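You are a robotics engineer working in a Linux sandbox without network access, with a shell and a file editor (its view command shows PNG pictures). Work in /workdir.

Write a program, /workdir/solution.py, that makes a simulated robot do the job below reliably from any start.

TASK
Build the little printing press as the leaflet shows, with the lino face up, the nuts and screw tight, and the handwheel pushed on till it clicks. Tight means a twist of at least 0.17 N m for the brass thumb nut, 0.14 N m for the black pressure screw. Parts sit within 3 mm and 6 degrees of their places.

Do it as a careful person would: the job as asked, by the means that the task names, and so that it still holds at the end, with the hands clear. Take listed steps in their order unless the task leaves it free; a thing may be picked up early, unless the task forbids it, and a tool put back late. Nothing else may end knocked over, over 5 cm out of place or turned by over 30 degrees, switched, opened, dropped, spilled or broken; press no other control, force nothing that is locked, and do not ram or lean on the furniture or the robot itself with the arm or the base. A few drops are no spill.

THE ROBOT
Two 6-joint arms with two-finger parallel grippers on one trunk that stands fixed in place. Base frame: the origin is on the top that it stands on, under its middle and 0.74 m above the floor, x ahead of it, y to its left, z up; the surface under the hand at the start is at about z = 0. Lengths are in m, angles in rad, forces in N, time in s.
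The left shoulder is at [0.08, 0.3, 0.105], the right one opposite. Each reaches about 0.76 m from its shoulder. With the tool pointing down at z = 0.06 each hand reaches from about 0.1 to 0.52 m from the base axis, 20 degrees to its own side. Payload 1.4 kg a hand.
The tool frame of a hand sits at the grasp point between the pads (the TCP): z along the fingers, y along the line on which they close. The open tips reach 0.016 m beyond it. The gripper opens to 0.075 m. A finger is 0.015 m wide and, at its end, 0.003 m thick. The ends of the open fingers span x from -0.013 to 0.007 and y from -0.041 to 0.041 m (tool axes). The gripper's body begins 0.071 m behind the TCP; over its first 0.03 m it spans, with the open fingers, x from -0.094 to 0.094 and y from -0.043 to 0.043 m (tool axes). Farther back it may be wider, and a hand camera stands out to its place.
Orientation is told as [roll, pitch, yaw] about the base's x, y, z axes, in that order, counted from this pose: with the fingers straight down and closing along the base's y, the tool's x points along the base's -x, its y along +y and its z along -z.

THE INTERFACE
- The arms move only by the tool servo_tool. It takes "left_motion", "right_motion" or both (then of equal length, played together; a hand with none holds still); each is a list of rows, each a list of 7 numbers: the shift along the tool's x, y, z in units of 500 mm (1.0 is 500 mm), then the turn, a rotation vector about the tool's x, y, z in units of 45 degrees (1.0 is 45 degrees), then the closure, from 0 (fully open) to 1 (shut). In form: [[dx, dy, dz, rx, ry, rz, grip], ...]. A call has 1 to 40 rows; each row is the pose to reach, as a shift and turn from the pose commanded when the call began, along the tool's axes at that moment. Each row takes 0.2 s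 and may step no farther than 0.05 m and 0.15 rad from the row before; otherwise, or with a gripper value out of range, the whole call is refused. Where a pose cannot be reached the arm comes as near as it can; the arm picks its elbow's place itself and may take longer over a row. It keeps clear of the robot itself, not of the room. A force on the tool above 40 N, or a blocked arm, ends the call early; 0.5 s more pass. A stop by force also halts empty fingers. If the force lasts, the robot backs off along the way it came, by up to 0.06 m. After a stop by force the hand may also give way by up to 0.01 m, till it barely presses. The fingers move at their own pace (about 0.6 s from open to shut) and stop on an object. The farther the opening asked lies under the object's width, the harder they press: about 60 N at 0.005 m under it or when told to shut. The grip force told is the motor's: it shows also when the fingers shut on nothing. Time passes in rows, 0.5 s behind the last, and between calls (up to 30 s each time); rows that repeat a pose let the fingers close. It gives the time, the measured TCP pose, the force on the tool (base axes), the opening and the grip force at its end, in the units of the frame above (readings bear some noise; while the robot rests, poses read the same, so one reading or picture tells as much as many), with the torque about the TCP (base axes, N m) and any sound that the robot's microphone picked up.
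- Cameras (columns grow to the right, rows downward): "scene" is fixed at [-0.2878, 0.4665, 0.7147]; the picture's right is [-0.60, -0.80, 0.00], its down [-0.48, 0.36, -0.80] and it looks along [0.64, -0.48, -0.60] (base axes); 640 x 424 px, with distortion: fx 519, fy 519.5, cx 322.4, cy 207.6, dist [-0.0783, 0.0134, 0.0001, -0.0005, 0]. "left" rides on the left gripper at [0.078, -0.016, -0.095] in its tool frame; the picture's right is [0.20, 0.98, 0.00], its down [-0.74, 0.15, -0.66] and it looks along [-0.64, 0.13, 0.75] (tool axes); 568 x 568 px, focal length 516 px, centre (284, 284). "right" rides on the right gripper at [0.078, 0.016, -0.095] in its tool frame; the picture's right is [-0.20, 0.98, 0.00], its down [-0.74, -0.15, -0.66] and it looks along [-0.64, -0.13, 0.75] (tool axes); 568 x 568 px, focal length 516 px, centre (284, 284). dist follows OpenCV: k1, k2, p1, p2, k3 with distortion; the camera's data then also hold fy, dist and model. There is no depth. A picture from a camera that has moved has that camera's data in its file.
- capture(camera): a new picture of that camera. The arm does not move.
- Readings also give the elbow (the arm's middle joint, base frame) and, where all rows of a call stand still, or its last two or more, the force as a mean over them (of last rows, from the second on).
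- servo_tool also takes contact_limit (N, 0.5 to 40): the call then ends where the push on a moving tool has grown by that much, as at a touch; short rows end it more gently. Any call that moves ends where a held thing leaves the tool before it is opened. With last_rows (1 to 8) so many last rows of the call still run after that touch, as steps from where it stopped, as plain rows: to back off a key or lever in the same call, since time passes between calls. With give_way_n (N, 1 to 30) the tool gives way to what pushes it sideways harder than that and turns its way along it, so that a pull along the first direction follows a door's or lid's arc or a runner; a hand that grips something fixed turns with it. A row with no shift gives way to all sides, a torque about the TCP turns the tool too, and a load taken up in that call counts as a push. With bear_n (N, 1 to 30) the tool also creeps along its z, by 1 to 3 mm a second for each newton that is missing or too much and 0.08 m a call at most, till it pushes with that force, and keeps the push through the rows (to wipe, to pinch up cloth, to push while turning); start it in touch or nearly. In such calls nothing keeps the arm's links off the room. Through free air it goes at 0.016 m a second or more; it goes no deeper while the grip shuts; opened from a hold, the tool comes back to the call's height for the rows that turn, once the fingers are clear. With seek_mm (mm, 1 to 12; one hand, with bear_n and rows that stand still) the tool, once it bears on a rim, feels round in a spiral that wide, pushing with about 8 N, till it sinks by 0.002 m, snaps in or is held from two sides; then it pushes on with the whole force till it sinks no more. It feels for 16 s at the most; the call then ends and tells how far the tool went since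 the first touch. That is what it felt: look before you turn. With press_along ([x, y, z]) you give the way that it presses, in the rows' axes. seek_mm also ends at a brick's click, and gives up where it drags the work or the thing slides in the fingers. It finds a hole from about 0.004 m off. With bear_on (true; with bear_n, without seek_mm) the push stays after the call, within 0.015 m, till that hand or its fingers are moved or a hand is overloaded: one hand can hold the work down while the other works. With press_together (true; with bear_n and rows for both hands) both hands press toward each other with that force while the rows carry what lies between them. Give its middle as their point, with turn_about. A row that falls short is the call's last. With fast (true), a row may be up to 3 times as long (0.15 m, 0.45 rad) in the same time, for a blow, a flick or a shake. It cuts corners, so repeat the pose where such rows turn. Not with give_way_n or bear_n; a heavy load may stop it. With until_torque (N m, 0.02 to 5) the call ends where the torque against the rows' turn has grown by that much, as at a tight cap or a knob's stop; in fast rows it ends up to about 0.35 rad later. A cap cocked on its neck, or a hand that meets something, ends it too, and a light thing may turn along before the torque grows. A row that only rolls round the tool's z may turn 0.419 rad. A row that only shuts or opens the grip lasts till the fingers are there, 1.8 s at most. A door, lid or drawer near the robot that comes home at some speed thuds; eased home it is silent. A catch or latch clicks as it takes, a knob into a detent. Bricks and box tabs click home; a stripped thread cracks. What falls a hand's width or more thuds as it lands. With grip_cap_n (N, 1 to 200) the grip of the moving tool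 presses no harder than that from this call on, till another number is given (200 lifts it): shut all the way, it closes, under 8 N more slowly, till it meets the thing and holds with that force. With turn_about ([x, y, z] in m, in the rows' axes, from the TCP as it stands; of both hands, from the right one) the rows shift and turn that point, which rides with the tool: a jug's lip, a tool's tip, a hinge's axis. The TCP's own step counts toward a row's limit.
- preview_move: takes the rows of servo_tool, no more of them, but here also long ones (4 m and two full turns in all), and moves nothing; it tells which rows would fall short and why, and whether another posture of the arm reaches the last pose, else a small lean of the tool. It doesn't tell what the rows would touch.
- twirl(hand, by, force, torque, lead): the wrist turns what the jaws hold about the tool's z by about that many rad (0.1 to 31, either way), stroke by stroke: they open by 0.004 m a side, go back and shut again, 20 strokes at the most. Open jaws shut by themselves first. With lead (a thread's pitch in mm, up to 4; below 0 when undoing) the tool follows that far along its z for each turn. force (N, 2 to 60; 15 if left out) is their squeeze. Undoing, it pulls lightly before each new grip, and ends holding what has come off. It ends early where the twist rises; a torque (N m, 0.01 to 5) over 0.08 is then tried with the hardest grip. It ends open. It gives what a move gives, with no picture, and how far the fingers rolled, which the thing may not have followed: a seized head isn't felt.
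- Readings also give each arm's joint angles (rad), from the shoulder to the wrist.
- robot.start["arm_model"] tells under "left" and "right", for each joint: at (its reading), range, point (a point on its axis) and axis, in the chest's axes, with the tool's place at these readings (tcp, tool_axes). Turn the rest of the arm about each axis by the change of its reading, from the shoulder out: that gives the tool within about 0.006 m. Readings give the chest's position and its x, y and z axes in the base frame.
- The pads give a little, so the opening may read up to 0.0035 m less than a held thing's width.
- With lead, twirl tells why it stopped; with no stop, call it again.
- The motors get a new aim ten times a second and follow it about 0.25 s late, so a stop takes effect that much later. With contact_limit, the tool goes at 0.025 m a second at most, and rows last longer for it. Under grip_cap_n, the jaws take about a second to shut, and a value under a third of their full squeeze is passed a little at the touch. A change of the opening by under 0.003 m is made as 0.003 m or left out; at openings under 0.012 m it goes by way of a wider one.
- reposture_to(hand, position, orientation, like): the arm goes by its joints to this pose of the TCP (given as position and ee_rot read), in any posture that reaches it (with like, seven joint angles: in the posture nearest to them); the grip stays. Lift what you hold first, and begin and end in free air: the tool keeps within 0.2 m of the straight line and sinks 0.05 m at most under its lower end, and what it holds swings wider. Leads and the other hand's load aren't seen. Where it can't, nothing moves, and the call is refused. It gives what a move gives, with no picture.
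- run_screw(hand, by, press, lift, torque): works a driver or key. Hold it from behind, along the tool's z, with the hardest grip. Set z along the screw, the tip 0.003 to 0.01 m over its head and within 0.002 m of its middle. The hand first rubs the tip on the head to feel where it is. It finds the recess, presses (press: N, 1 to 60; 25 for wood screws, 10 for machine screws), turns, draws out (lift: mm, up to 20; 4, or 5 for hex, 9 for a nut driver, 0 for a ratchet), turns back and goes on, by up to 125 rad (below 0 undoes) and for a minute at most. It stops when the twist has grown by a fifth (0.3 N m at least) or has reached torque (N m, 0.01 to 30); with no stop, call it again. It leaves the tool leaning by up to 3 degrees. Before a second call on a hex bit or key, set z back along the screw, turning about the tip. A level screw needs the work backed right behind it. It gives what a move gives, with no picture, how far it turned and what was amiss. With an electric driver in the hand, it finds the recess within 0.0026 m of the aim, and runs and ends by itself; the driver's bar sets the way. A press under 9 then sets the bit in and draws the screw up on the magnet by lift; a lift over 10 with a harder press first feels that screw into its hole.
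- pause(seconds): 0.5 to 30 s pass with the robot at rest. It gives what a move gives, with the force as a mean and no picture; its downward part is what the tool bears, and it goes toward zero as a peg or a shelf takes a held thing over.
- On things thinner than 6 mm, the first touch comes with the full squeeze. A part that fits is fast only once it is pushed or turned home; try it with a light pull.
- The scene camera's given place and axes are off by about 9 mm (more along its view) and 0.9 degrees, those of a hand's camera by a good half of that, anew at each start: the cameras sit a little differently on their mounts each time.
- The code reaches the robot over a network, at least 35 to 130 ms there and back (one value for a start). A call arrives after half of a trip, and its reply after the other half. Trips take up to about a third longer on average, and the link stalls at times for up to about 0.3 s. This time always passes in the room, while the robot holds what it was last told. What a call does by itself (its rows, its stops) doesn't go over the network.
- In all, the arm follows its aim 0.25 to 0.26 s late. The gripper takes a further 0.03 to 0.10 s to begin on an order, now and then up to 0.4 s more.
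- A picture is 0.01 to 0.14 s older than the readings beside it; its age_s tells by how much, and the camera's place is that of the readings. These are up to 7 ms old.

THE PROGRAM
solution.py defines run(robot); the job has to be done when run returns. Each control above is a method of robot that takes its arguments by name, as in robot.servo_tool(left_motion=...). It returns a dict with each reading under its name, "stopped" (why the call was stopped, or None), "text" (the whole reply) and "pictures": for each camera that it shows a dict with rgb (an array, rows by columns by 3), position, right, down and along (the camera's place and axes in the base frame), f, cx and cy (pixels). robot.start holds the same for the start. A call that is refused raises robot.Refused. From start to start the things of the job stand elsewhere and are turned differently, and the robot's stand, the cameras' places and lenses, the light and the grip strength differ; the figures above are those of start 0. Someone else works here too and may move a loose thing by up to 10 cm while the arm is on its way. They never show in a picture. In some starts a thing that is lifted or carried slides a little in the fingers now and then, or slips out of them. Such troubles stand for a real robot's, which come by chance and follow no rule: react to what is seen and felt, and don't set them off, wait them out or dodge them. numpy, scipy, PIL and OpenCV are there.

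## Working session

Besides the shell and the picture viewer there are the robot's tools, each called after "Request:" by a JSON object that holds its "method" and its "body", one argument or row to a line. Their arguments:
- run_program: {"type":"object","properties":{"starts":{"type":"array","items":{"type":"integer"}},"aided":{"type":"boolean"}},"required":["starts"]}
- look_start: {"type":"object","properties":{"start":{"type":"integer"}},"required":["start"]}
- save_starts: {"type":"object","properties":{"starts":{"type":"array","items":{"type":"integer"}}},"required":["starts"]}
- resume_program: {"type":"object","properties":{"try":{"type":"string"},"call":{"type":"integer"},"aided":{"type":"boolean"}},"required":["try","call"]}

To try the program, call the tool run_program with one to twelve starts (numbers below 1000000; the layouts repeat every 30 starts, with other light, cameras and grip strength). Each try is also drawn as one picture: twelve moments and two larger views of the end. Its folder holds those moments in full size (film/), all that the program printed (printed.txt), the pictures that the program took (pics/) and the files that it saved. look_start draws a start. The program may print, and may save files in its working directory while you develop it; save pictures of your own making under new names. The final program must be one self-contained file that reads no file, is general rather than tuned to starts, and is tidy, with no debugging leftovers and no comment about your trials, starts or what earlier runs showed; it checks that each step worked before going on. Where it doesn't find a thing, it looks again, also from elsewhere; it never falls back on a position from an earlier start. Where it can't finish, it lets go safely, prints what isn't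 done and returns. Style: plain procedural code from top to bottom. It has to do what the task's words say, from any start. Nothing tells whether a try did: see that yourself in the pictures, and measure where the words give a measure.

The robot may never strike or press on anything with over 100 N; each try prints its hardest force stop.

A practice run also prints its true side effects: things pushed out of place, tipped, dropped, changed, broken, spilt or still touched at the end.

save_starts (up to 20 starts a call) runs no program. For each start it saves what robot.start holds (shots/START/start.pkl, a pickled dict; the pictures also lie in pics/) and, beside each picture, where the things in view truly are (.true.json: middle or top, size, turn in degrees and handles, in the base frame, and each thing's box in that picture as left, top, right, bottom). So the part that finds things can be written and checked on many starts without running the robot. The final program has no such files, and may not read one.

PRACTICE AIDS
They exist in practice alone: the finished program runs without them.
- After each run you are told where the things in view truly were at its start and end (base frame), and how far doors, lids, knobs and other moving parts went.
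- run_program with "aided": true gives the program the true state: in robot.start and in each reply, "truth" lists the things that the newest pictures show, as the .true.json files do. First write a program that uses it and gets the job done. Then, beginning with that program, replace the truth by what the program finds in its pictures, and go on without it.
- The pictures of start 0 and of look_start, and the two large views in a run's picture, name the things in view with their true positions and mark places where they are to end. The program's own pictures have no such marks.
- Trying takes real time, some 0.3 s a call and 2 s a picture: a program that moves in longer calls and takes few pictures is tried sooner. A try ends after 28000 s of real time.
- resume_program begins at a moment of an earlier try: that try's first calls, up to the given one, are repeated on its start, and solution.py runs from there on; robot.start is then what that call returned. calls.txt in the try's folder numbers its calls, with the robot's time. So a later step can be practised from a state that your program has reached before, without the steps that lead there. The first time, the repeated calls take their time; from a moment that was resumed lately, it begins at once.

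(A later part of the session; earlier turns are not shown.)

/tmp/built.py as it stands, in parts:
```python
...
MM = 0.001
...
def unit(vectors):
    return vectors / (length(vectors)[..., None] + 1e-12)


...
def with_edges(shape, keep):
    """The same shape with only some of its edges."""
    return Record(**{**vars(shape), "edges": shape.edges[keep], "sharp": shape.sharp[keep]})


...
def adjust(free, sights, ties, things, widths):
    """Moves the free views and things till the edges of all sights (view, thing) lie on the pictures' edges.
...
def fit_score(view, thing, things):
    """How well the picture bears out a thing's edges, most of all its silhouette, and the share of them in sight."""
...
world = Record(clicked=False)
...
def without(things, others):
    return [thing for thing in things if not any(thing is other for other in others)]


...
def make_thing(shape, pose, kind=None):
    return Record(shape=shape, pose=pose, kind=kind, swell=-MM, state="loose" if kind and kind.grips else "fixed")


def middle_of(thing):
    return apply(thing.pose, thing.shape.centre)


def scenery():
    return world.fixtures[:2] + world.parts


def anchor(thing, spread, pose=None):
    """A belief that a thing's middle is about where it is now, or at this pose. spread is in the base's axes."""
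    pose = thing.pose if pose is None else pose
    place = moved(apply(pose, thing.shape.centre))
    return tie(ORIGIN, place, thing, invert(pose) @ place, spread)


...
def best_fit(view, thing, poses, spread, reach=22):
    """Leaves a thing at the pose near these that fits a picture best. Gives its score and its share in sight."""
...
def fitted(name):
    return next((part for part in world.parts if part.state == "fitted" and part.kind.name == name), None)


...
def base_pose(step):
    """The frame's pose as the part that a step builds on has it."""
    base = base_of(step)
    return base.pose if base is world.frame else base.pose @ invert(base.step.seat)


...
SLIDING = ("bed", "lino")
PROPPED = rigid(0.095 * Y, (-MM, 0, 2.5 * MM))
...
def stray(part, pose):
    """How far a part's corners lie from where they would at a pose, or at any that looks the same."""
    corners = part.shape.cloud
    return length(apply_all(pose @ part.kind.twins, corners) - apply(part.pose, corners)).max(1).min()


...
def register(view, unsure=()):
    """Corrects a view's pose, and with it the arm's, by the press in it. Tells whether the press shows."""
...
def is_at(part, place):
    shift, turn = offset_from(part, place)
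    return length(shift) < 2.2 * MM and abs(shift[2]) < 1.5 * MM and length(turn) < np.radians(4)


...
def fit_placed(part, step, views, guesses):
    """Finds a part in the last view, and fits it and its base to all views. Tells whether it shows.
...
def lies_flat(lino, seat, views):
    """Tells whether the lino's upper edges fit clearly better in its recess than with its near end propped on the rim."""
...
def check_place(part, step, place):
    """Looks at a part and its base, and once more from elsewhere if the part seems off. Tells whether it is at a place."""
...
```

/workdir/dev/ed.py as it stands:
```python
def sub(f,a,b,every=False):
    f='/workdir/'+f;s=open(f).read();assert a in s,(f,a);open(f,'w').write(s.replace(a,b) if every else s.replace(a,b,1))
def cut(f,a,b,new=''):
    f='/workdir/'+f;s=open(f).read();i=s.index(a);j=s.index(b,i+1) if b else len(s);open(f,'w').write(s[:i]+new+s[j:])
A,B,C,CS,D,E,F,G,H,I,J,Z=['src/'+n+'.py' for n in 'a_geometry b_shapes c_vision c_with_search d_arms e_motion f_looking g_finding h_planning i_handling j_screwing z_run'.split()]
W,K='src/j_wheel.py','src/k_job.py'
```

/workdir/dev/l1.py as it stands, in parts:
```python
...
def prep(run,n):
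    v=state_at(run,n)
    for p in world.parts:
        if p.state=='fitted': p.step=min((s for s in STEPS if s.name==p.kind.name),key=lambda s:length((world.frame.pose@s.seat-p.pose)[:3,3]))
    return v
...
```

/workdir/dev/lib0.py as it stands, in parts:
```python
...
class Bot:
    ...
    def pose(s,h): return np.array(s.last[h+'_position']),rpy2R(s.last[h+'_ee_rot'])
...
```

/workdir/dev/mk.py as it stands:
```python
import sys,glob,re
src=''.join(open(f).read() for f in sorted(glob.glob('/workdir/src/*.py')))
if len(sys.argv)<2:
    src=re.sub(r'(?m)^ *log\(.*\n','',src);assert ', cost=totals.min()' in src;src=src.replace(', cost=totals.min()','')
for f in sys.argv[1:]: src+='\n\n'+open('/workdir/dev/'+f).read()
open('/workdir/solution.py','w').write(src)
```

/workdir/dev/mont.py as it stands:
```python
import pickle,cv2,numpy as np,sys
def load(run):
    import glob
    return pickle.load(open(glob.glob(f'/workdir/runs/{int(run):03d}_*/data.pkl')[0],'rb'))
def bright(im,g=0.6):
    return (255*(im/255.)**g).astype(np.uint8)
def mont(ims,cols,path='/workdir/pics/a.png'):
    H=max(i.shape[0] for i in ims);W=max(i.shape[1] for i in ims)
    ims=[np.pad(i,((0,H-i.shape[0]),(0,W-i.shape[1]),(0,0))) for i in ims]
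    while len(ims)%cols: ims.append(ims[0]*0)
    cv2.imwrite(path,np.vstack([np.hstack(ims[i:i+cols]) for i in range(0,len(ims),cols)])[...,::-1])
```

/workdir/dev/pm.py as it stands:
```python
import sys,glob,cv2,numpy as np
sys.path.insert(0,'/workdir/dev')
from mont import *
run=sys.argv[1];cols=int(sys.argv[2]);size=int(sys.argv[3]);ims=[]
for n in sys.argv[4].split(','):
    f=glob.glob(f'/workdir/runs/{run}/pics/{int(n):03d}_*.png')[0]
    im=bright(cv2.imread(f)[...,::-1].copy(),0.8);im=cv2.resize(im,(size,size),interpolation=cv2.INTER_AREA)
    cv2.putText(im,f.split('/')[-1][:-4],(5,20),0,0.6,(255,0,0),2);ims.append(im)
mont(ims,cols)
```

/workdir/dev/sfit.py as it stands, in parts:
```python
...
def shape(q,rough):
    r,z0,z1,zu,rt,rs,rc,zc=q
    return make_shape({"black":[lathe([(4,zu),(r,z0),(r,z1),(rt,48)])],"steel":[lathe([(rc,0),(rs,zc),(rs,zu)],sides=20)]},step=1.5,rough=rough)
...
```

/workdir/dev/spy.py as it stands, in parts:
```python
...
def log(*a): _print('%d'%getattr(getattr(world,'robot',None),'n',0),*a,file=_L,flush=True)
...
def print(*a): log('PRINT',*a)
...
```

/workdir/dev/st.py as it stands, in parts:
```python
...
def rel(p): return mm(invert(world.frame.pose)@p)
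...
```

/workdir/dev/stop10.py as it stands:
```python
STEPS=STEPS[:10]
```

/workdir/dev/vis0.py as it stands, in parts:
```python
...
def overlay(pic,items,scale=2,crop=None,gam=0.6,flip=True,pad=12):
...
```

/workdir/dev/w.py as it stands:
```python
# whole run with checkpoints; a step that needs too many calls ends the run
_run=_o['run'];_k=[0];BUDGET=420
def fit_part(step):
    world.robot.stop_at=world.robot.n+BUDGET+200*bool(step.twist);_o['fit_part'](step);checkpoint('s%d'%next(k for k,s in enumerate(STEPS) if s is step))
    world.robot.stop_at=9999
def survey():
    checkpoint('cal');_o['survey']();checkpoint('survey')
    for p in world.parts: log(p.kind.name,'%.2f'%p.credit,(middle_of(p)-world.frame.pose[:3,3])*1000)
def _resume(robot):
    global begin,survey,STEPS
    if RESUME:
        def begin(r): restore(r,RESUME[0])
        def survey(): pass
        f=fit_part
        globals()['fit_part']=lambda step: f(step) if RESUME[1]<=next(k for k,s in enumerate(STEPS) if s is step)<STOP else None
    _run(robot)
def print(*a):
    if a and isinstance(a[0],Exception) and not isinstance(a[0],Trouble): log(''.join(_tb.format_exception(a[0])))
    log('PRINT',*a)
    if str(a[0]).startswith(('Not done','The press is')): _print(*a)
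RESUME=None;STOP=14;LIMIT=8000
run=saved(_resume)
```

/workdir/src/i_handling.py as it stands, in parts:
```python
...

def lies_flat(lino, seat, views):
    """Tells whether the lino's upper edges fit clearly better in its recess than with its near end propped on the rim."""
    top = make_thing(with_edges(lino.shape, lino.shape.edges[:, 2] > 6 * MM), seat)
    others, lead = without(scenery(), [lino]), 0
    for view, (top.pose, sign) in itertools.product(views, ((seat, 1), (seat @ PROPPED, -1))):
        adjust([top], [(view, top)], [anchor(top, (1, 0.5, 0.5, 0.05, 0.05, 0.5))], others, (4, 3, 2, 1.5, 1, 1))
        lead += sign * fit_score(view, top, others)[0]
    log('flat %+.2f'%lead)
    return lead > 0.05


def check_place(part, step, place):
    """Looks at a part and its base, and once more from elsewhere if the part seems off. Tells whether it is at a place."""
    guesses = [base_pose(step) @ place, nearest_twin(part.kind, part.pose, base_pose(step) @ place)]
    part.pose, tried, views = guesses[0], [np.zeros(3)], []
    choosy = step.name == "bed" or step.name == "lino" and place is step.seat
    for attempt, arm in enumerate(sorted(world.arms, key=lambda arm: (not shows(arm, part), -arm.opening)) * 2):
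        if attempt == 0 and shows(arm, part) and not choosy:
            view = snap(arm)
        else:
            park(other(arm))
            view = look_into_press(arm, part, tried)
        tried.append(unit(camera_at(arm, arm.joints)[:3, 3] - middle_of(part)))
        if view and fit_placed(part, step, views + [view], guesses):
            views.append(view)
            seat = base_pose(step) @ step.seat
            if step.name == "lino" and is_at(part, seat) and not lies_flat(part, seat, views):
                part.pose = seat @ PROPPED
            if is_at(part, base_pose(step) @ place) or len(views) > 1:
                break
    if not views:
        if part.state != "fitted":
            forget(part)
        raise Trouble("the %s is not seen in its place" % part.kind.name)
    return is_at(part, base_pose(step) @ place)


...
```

Request:
{"method": "resume_program", "body": {
  "try": "041_start292",
  "call": 274,
  "aided": true
}}

```text
start 292: the program ran to its end; ended at 868 s after 81 calls; force stops 0; side effects: none; picture: runs/044_start292/film.png
truly, at the start (base frame, m): bronze fork bearing middle [0.056, 0.151, 0.018], turned -89.0 degrees; black pressure block middle [0.285, 0.16, 0.014], turned -149.0 degrees; bronze fork bearing middle [0.23, 0.087, 0.024], turned -23.0 degrees; black pressure block middle [0.448, -0.029, 0.014], turned -155.0 degrees; steel roller middle [0.21, -0.287, 0.026], turned 157.0 degrees; press bed middle [0.34, 0.22, 0.021], turned -90.0 degrees; lino block middle [0.147, -0.006, 0.011], turned 140.0 degrees; black rubber roller middle [0.3, -0.275, 0.026], turned 173.0 degrees; steel yoke middle [0.35, 0.085, 0.021], turned -90.0 degrees; green bridge plate middle [0.441, -0.348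, 0.013], turned 12.0 degrees; brass thumb nut middle [0.468, -0.452, 0.008], turned 26.0 degrees; brass thumb nut middle [0.353, -0.392, 0.013], turned 18.0 degrees; black pressure screw middle [0.449, 0.116, 0.021], turned 57.0 degrees; red handwheel middle [0.276, -0.392, 0.034], turned -180.0 degrees; press frame middle [0.33, -0.08, 0.079], turned -90.0 degrees; press parts board middle [0.31, -0.08, 0.015], turned -90.0 degrees
truly, at the end (base frame, m): bronze fork bearing middle [0.33, -0.121, 0.046], turned -90.0 degrees; black pressure block middle [0.285, 0.16, 0.014], turned -148.0 degrees; bronze fork bearing middle [0.33, -0.039, 0.046], turned -90.0 degrees; black pressure block middle [0.448, -0.029, 0.014], turned -155.0 degrees; steel roller middle [0.33, -0.091, 0.042], turned 132.0 degrees; press bed middle [0.331, -0.08, 0.061], turned -90.0 degrees; lino block middle [0.331, -0.08, 0.068], turned -90.0 degrees; black rubber roller middle [0.3, -0.275, 0.026], turned 175.0 degrees; steel yoke middle [0.35, 0.085, 0.021], turned -90.0 degrees; green bridge plate middle [0.441, -0.348, 0.013], turned 12.0 degrees; brass thumb nut middle [0.468, -0.452, 0.008], turned 26.0 degrees; brass thumb nut middle [0.353, -0.392, 0.013], turned 18.0 degrees; black pressure screw middle [0.449, 0.116, 0.021], turned 55.0 degrees; red handwheel middle [0.276, -0.392, 0.034], turned -180.0 degrees; folded red t-shirt middle [0.25, -0.615, 0.031], turned -89.0 degrees; folded red t-shirt middle [0.26, -0.611, 0.01], turned -91.0 degrees
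real 241 s cpu 33 s calls 81
```

```bash
cd /workdir; cut -c1-160 runs/044_start292/log.txt; ls runs/041_start288/pics/*.png | sed 's/.*\///' | sort -n | tail -8 | tr '\n' ' '; L=$(ls runs/041_start288/pics/*.png | sed 's/.*\///;s/_.*//' | sort -n | tail -6 | tr '\n' ',' | sed 's/,$//'); python dev/pm.py 041_start288 3 420 $L
```

```text
2 frame [345.3 -76.4   6.3]
34 checkpoint cal sim 757 real 116
37 seat bed True 0.91/0.48/0.84 [ 0.9 -0.5 50.7  1.3  0.1  0.1] 
46 seat lino False 0.63/1.00/0.94 [ 4.2  0.3 59.9 -0.3 -1.7  0.4] [ 1.6  1.6 -0. ]
46 poke left 4.047514892360022 [41.2  8.9 78.3] [-0.3 -0.5 -0.8]
48 fingers 0 -> 0.0
51   glide [ 3.1 -0.  -2.6]
53   glide [ 0.7 -0.   0.4]
55   press [-0.4  0.3  0.4] F [1.5 0.3 1.3]
60 flat -0.16
64 seat lino False 0.82/1.00/1.00 [-1.6  0.1 58.   0.3  5.3  0.1] [0.7 0.4 0.2]
64 poke right 2.7 [-41.2  -2.   78.8] [ 0.6  0.1 -0.8]
65 fingers 0 -> 0.0
68   glide [-0.9  0.7 -0.7]
70   glide [0.4 0.1 0.5]
72   press [-0.7  0.5 -0.2] F [-1.6 -1.4  0.2]
77 flat +0.05
77 seat lino True 0.75/1.00/0.93 [ 0.7  0.3 55.6  0.5  0.1  0.5] [1.  0.6 0.6]
77 settled
80 seat bed True 0.91/0.49/0.83 [ 0.5 -0.3 50.5  0.8 -0.  -0.1] 
1151_left.png 1152_right.png 1155_left.png 1156_right.png 1163_left.png 1165_left.png 1167_left.png 1185_left.png 
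```

View /workdir/pics/a.png

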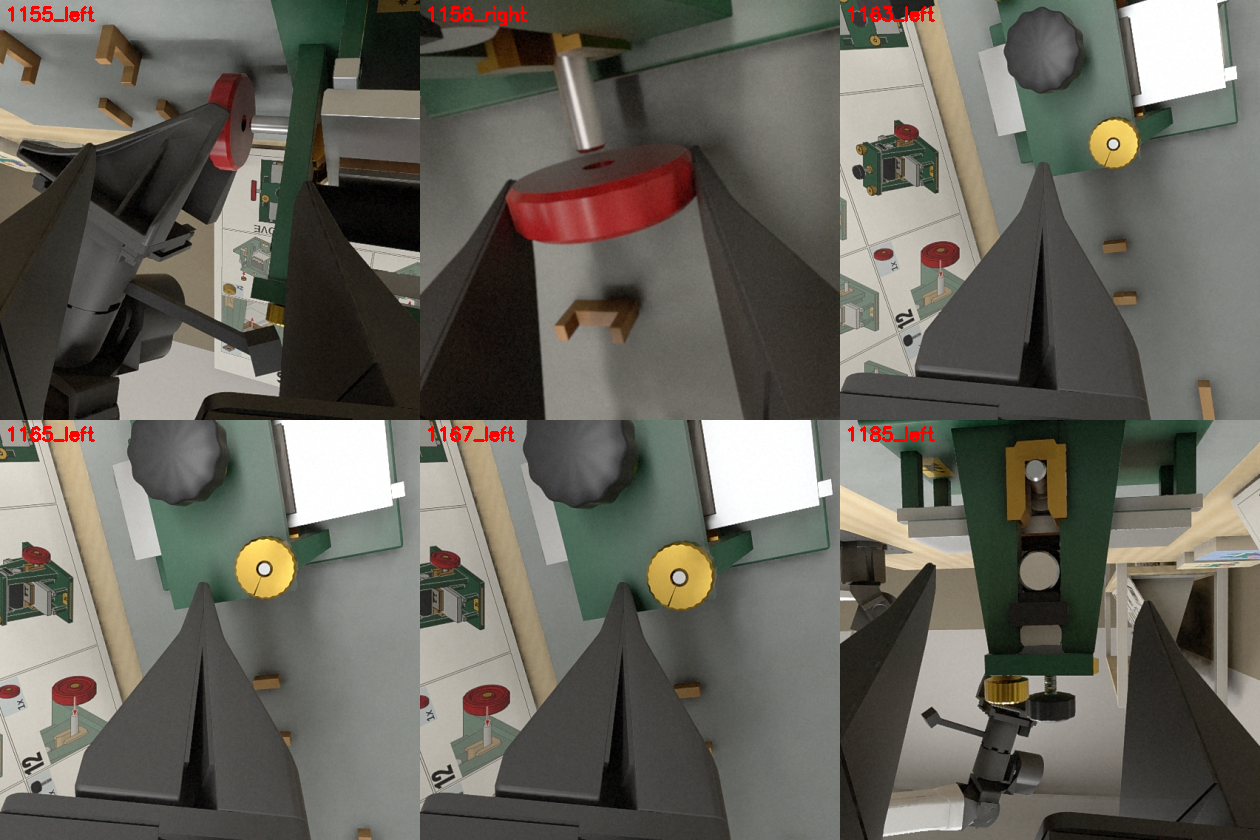

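```bash
cd /workdir; ls runs/044_start292/v/*.pkl | sed 's/.*\///' | tr '\n' ' '; ls runs/044_start292/o; cd dev; cat > t.py <<'E'
from ln2 import *
from mont import mont
import st
st.log=print
ims=[]
for n in [int(f[-8:-4]) for f in sorted(glob.glob('/workdir/runs/044_start292/v/*.pkl'))]:
    if n not in list(range(38,47))+list(range(57,65))+[77]: continue
    v,part,step=prep('044:292',n,4,'lino');seat=base_pose(step)@step.seat;part.pose=seat
    ok=register(v,SLIDING);fs=fit_score(v,world.frame,scenery())[0]
    s=best_fit(v,part,[seat,base_pose(step)@step.entry],(2,2,4,2,2,2));print(n,ok,'%.2f'%fs,unit(v.pose[:3,3]-middle_of(part)).round(1),np.round(s,2),rel(part.pose))
    part.pose=seat;ok=fit_placed(part,step,[v],[seat,base_pose(step)@step.entry]);print('   ',ok,rel(part.pose),rel(fitted('bed').pose));lies_flat(part,base_pose(step)@step.seat,[v])
    ims.append(overlay(v,[part,fitted('bed'),world.frame],'',480))
f=sorted(glob.glob('/workdir/runs/041_start288/film/*'))[-1];im=cv2.imread(f)[...,::-1];print(im.shape);h,w=im.shape[:2]
ims.append(cv2.resize(im[:h*2//3,w//4:w//4+h*2//3],(480,480),interpolation=cv2.INTER_CUBIC))
mont(ims,3)
E
export OMP_NUM_THREADS=1 OPENBLAS_NUM_THREADS=1; python t.py
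```

```text
0037.pkl 0042.pkl 0046.pkl 0050.pkl 0052.pkl 0054.pkl 0060.pkl 0064.pkl 0067.pkl 0069.pkl 0071.pkl 0077.pkl 0080.pkl 0037.jpg
0046.jpg
0064.jpg
0077.jpg
0080.jpg
42 True 0.87 [-0.5  0.1  0.9] [0.9 1. ] [-0.7  0.  58.  -1.2  5.2  0.2]
    True [-0.8  0.  58.2 -1.3  5.3  0.2] [ 1.   0.9 50.6  1.2  0.1  0.3]
flat -0.22
46 True 0.83 [-0.9 -0.2  0.4] [0.77 0.85] [-2.2 -0.  56.9 -0.1  2.1  0.7]
    True [ 3.3 -0.7 60.1 -0.6 -1.6 -1. ] [ 0.5 -0.  50.6  0.9  0.1  0.4]
flat -0.34
60 True 0.84 [-0.6  0.   0.8] [0.89 1.  ] [-2.1  0.  57.7 -0.8  2.1 -0.2]
    True [ 0.4  0.7 54.6  0.6  0.5  0.3] [ 0.1  0.7 50.4  0.8 -0.   0.2]
flat -0.16
64 True 0.78 [-1.  -0.2  0.2] [0.81 1.  ] [-11.7  -0.2  59.2   0.3   6.7   1.3]
    True [ 0.1  0.7 56.1  0.6  1.5  0.1] [-0.6 -0.2 50.5  0.6 -0.1  0.3]
flat -0.35
77 True 0.86 [-0.5 -0.   0.9] [0.89 0.94] [-1.3 -0.2 58.3  0.4 -1.1  0.7]
    True [ 0.6  0.3 55.6  0.5  0.1  0.5] [ 0.5  0.  50.9  0.7 -0.   0.5]
flat +0.03
(400, 640, 3)
```

View /workdir/pics/a.png

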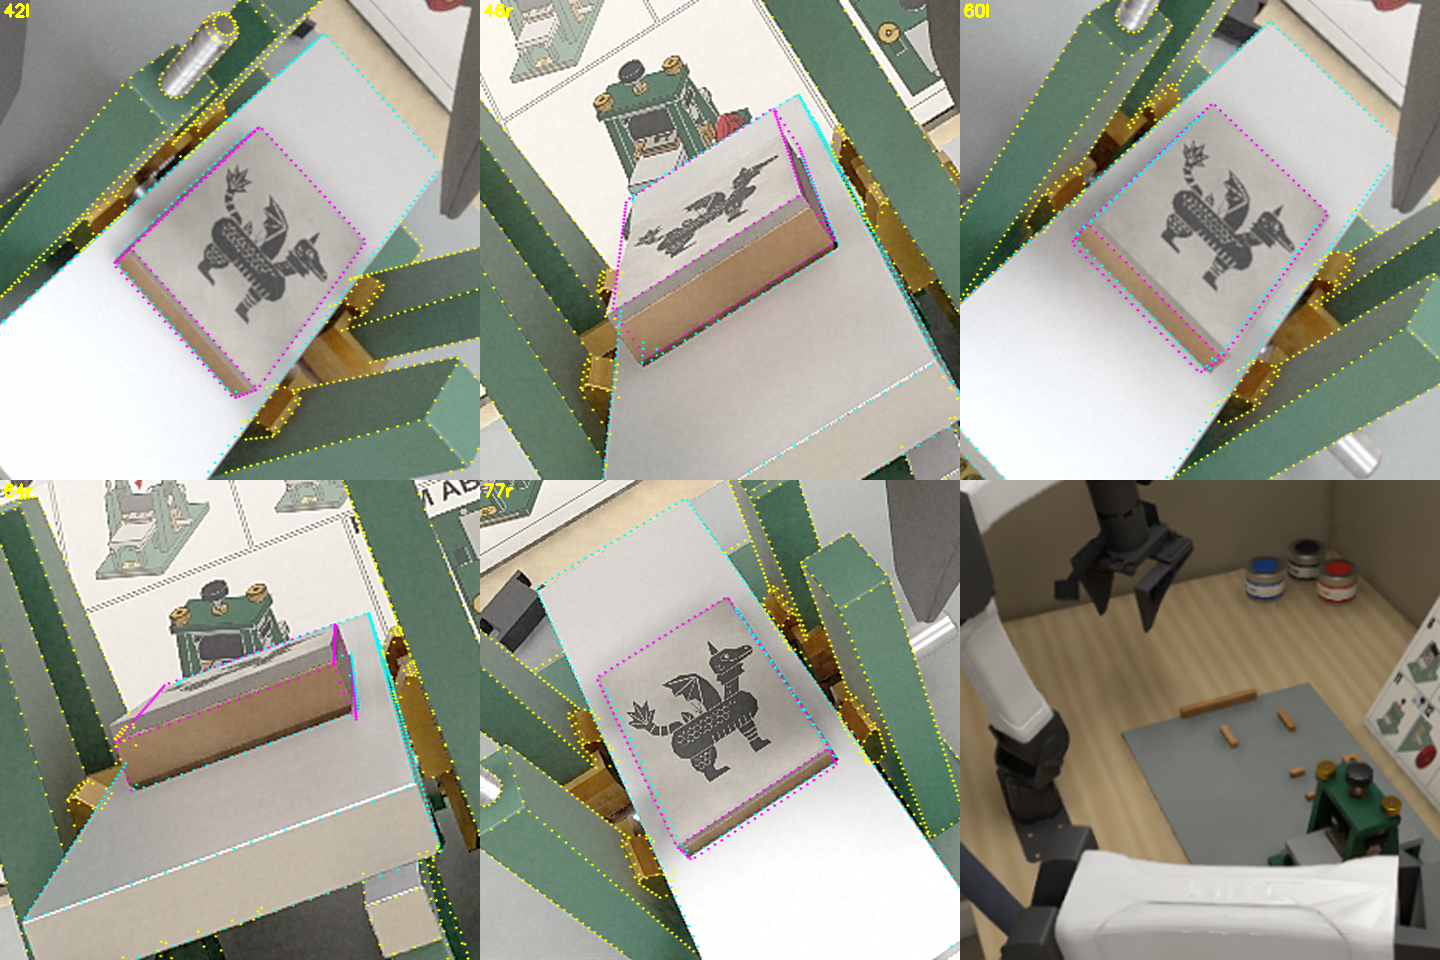

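```bash
cd /workdir/dev; PYTHONPATH=. python - <<'E'
from ed import *
cut(I,'def lies_flat(','def check_place(','''def spot_propping(lino, seat, views):
    """Finds out, from its upper edges, whether a lino that is nearly home still has its near end propped on the rim of the recess.

    It counts as home only where lying flat fits clearly better."""
    top = make_thing(with_edges(lino.shape, lino.shape.edges[:, 2] > 6 * MM), seat)
    others, flatness = without(scenery(), [lino]), 0
    for view, (top.pose, sign) in itertools.product(views, ((seat, 1), (seat @ PROPPED, -1))):
        adjust([top], [(view, top)], [anchor(top, (1, 0.5, 0.5, 0.05, 0.05, 0.5))], others, (4, 3, 2, 1.5, 1, 1))
        flatness += sign * fit_score(view, top, others)[0]
    log('flat %+.2f'%flatness)
    if flatness < (0.05 if is_at(lino, seat) else -0.1):
        lino.pose = seat @ PROPPED


''')
sub(I,'''            seat = base_pose(step) @ step.seat
            if step.name == "lino" and is_at(part, seat) and not lies_flat(part, seat, views):
                part.pose = seat @ PROPPED
''','''            if step.name == "lino" and stray(part, base_pose(step) @ step.seat) < 8 * MM:
                spot_propping(part, base_pose(step) @ step.seat, views)
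''')
E
cd ..; diff -r /tmp/src_040 src; cat src/j_wheel.py src/j_screwing.py; export OMP_NUM_THREADS=1 OPENBLAS_NUM_THREADS=1; mkdir -p /tmp/w; cd /tmp/w; time python /workdir/dev/fk.py 9 spy.py w.py stop10.py nolead.py 2>&1 | tail -5; grep -a -E "flat|seat lino|poke" log.txt | cut -c1-140
```

```text
diff -r /tmp/src_040/i_handling.py src/i_handling.py
7a8
> PROPPED = rigid(0.095 * Y, (-MM, 0, 2.5 * MM))
325c326
<     """A picture of a part in the press, from none of the tried ways. The bed's place shows well only from its side."""
---
>     """A picture of a part in the press, from none of the tried ways. The bed shows well only from its side, the lino from its end."""
327c328
<         return 2 * (ways @ np.array(tried).T).max(1) + (part.kind.name == "bed") * (20 * ways[:, 0] ** 2 + 3 * ways[:, 2] ** 2)
---
>         return 2 * (ways @ np.array(tried).T).max(1) + ways ** 2 @ {"bed": 20 * X + 3 * Z, "lino": 10 * Y}.get(part.kind.name, 0 * Z)
356a358,371
> def spot_propping(lino, seat, views):
>     """Finds out, from its upper edges, whether a lino that is nearly home still has its near end propped on the rim of the recess.
> 
>     It counts as home only where lying flat fits clearly better."""
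>     top = make_thing(with_edges(lino.shape, lino.shape.edges[:, 2] > 6 * MM), seat)
>     others, flatness = without(scenery(), [lino]), 0
>     for view, (top.pose, sign) in itertools.product(views, ((seat, 1), (seat @ PROPPED, -1))):
>         adjust([top], [(view, top)], [anchor(top, (1, 0.5, 0.5, 0.05, 0.05, 0.5))], others, (4, 3, 2, 1.5, 1, 1))
>         flatness += sign * fit_score(view, top, others)[0]
>     log('flat %+.2f'%flatness)
>     if flatness < (0.05 if is_at(lino, seat) else -0.1):
>         lino.pose = seat @ PROPPED
> 
> 
360a376
>     choosy = step.name == "bed" or step.name == "lino" and place is step.seat
362c378
<         if attempt == 0 and shows(arm, part) and step.name != "bed":
---
>         if attempt == 0 and shows(arm, part) and not choosy:
369a386,387
>             if step.name == "lino" and stray(part, base_pose(step) @ step.seat) < 8 * MM:
>                 spot_propping(part, base_pose(step) @ step.seat, views)
435c453
<     distance = max(path @ way, 0) + (1.2 * MM if step.name == "lino" else 0.2 * MM)
---
>     distance = max(path @ way + 1.2 * MM, 2.7 * MM) if step.name == "lino" else max(path @ way, 0) + 0.2 * MM


# ---------------------------------------------------------------- pushing the handwheel on

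def bear(arm, tool, point, force):
    """Holds a pose with the commands so far ahead that the hand pushes on one of its points with a force."""
    aim = postures_for(arm, [tool])[0] + arm.droop + lead_for(arm, point, force)
    before = arm.aim, arm.droop
    if not send(arm, spaced(arm, arm.aim, aim, 0.004, 0.03) + [aim] * 2) and not world.reading["stopped"]:
        arm.aim, arm.droop = before


def steady_press(pusher, way, lead):
    """Bears down on the bridge with the free hand's fingertips, leaning against a push. Gives that hand's arm.

    The robot keeps the arms' commands apart, so this hand also leaves room for the other one's lead."""
    down = unit(-Z - 0.42 * way)

    def dislike(arm, tools):
        middles = balls(arm, joints_for(arm, tools))
        now, later = (ball_gap(middles, RADII, balls(pusher, pusher.joints + ahead), RADII) for ahead in (0, lead))
        return np.where(now > 0.03, -40 * np.minimum(later, 0.015) - 2 * tools[:, :3, 2] @ down, np.inf)

    arm, tool = poking_pose(fitted("bridge"), apply(world.frame.pose, np.array([4, 42, 131.9]) * MM), down, 0, dislike)
    bring_tips(arm, tool, down)
    bear(arm, tool, TIP_CORNERS.mean(0), 4 * down)
    bear(arm, tool_of(arm), TIP_CORNERS.mean(0), 27 * down)
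    return arm


def push_on(arm, way):
    """Pushes the held handwheel along its shaft ever harder till it clicks. Tells whether it did."""
    hub, start = invert(arm.held.grasp)[:3, 3], tool_of(arm)

    def push(force):
        bear(arm, raised(start, (tool_of(arm) - start)[:3, 3] @ way, way), hub, force * way)

    helper = steady_press(arm, way, lead_for(arm, hub, 24 * way))
    try:
        for force in range(6, 37, 3):
            push(force)
            if world.clicked:
                break
        push(0)
    finally:
        relax(helper)
        withdraw(helper, HOVER)
    return world.clicked


# ---------------------------------------------------------------- screwing down
# The wrist cannot hold the hand upright over the press, so the hand leans and swings round the part's axis.

TIP_CORNERS = fingers_shape(0).corners[fingers_shape(0).corners[:, 2] > 0.015]
KNURLS = {"nut": (22, 5.5), "screw": (30, 35)}
SWING = np.radians(7.5)


def turning_pose(part, step):
    """The arm, its pose on the part's base point and the angle for the longest easy stroke."""
    width, height = KNURLS[step.name]
    heights, best = widened(height_map(obstacles(part)), 4), (np.inf,)
    seat = base_pose(step)[:3, :3] @ step.seat[:3, 3] + base_pose(step)[:3, 3]
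    for arm, lean in itertools.product(world.arms, np.radians(np.arange(-60, 61, 5))):
        tool = rigid(lean * Y) @ TOOL_DOWN
        ends = apply(tool, TIP_CORNERS) * (X + Z)
        tools = spin(2, -SWING * np.arange(48)) @ moved(height * MM * Z - ends[ends[:, 2].argmin()]) @ tool
        costs = reach_costs(arm, moved(seat) @ tools, [0 * Z, (part.pose[2, 3] - seat[2] + 0.012) * Z])
        fine = np.isfinite(costs)
        costs[fine] += 99 * (headroom(heights, apply_all(moved(seat) @ tools[fine], hand_points(arm.side, width, width + 24))) < 3 * MM)
        worst = np.maximum.accumulate([np.roll(costs, -k) for k in range(21)])[4:] + 40 / np.arange(4, 21)[:, None] + abs(lean)
        count, first = np.unravel_index(worst.argmin(), worst.shape)
        best = min(best, (worst.min(), arm, tools[first], (count + 4) * SWING), key=lambda choice: choice[0])
    if best[0] > 50:
        raise Trouble("the hands have no room to turn the %s" % step.name)
    return best[1:]


def swung(tool, point, angles, shift):
    """A pose turned clockwise about the upright through a point, and shifted in step with the turn."""
    return [moved(shift * (k + 1) / len(angles)) @ turned_about(point, -angle * Z) @ tool for k, angle in enumerate(angles)]


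def screw_down(part, step):
    """Turns a part down its thread stroke by stroke: lightly till it resists, then slowly and firmly till it is tight."""
    arm, grasp, span = turning_pose(part, step)
    width = KNURLS[step.name][0]
    park(other(arm))
    set_fingers(arm, (width + 24) * MM)
    travel(arm, joints_for(arm, moved(part.pose[:3, 3] + 0.012 * Z) @ grasp))
    drift, stops, turned = np.zeros(3), 0, 0
    try:
        while turned < 12 * 2 * PI:
            if not refit(snap(arm), part, (3, 3, 3, 0.3, 0.3, 0.3) if turned == 0 else (0.5, 0.5, 1, 0.3, 0.3, 0.3)) and turned == 0:
                raise Trouble("the %s is not seen between the fingers" % step.name)
            point = part.pose[:3, 3]
            glide(arm, moved(point) @ grasp)
            set_fingers(arm, 0, 60 if stops else 18)
            if abs(arm.opening / MM + 1 - width) > 3:
                raise Trouble("the fingers did not close well on the %s" % step.name)
            start, droop = tool_of(arm), arm.droop
            angles = np.linspace(0, span / 2, 25)[1:] if stops else np.linspace(0, span, int(span / 0.11) + 2)[1:]
            path = swung(start, point, angles, drift * angles[-1] / span - 2 * MM * Z)
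            follow(arm, postures_for(arm, path), until_torque=step.twist + 0.12 if stops else 0.14)
            stopped, angle = "torque" in (world.reading["stopped"] or ""), -twist(tool_of(arm) @ invert(start))[5]
            log('stroke',stops,stopped,'%.2f'%angle,'h %.1f'%((point-(base_pose(step)@step.seat)[:3,3])[2]*1000),(tool_of(arm) - turned_about(point, -angle * Z) @ start)[:3, 3]*1000,*ft(arm))
            if arm.opening < width / 2 * MM:
                drift = drift / 2
            elif angle > 0.8 * span:
                drift = (drift + (tool_of(arm) - turned_about(point, -angle * Z) @ start)[:3, 3] * (X + Y)) / 2
            arm.droop = droop
            relax(arm)
            set_fingers(arm, (width + 24) * MM)
            stops, turned = (stops + 1 if stops < 2 or angle < 0.4 else 2) * stopped, turned + max(angle, 0.3)
            if stops == 3:
                return True
            follow(arm, postures_for(arm, swung(raised(start, 4 * MM), point, np.arange(max(angle, 0.1), 0, -0.11), 0 * Z)))
    finally:
        set_fingers(arm, (width + 24) * MM)
        withdraw(arm, 0.04)
    return False
  !! 418 right bridge hits frame by 2.3
The press is built.
real 156 s cpu 154 s calls 429
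rows 3533 pictures 131

235 seat lino True 0.87/0.62/0.80 [-21.5  -0.   58.7   0.2   7.3   0.1] [-0.   0.2  0.2]
235 poke left 21.065881017085328 [-63.    3.1  77. ] [ 0.8 -0.2 -0.6]
255 seat lino False 0.99/1.00/0.95 [-21.5   0.   58.6   0.    7.4  -0. ] [-0.1  0.1  0.2]
255 poke left 20.99656083532505 [-63.2   2.3  76.8] [ 0.8 -0.2 -0.6]
270 flat +0.09
270 seat lino True 0.81/1.00/0.89 [-1.   0.3 55.7 -0.  -0.7 -0. ] [-0.2  0.1  0.4]
real	2m38.146s
user	2m33.181s
sys	0m1.540s
```

```bash
cd /workdir; python dev/mk.py; cp solution.py /tmp/final_045.py; rm -rf /tmp/src_045; cp -r src /tmp/src_045; md5sum solution.py; python -m pyflakes solution.py 2>&1 | head -3; grep -n "log(\|open(" solution.py | head; python -c "import solution"; df -h /workdir | tail -1
```

```text
f5a9255d3a0f9babbc09f985fd76f589  solution.py
python3.13: No module named pyflakes
594:    red, light, blue = np.moveaxis(np.log((colours + 3) / (view.white + 3)), -1, 0)
1485:            fits.append((worth + (0.1 * np.log(1 + len(seen_edges(view, part, []))) - 0.2 * lean) * (worth > 0), worth, part.pose))
/dev/vda        252G   16G   66G  20% /
```

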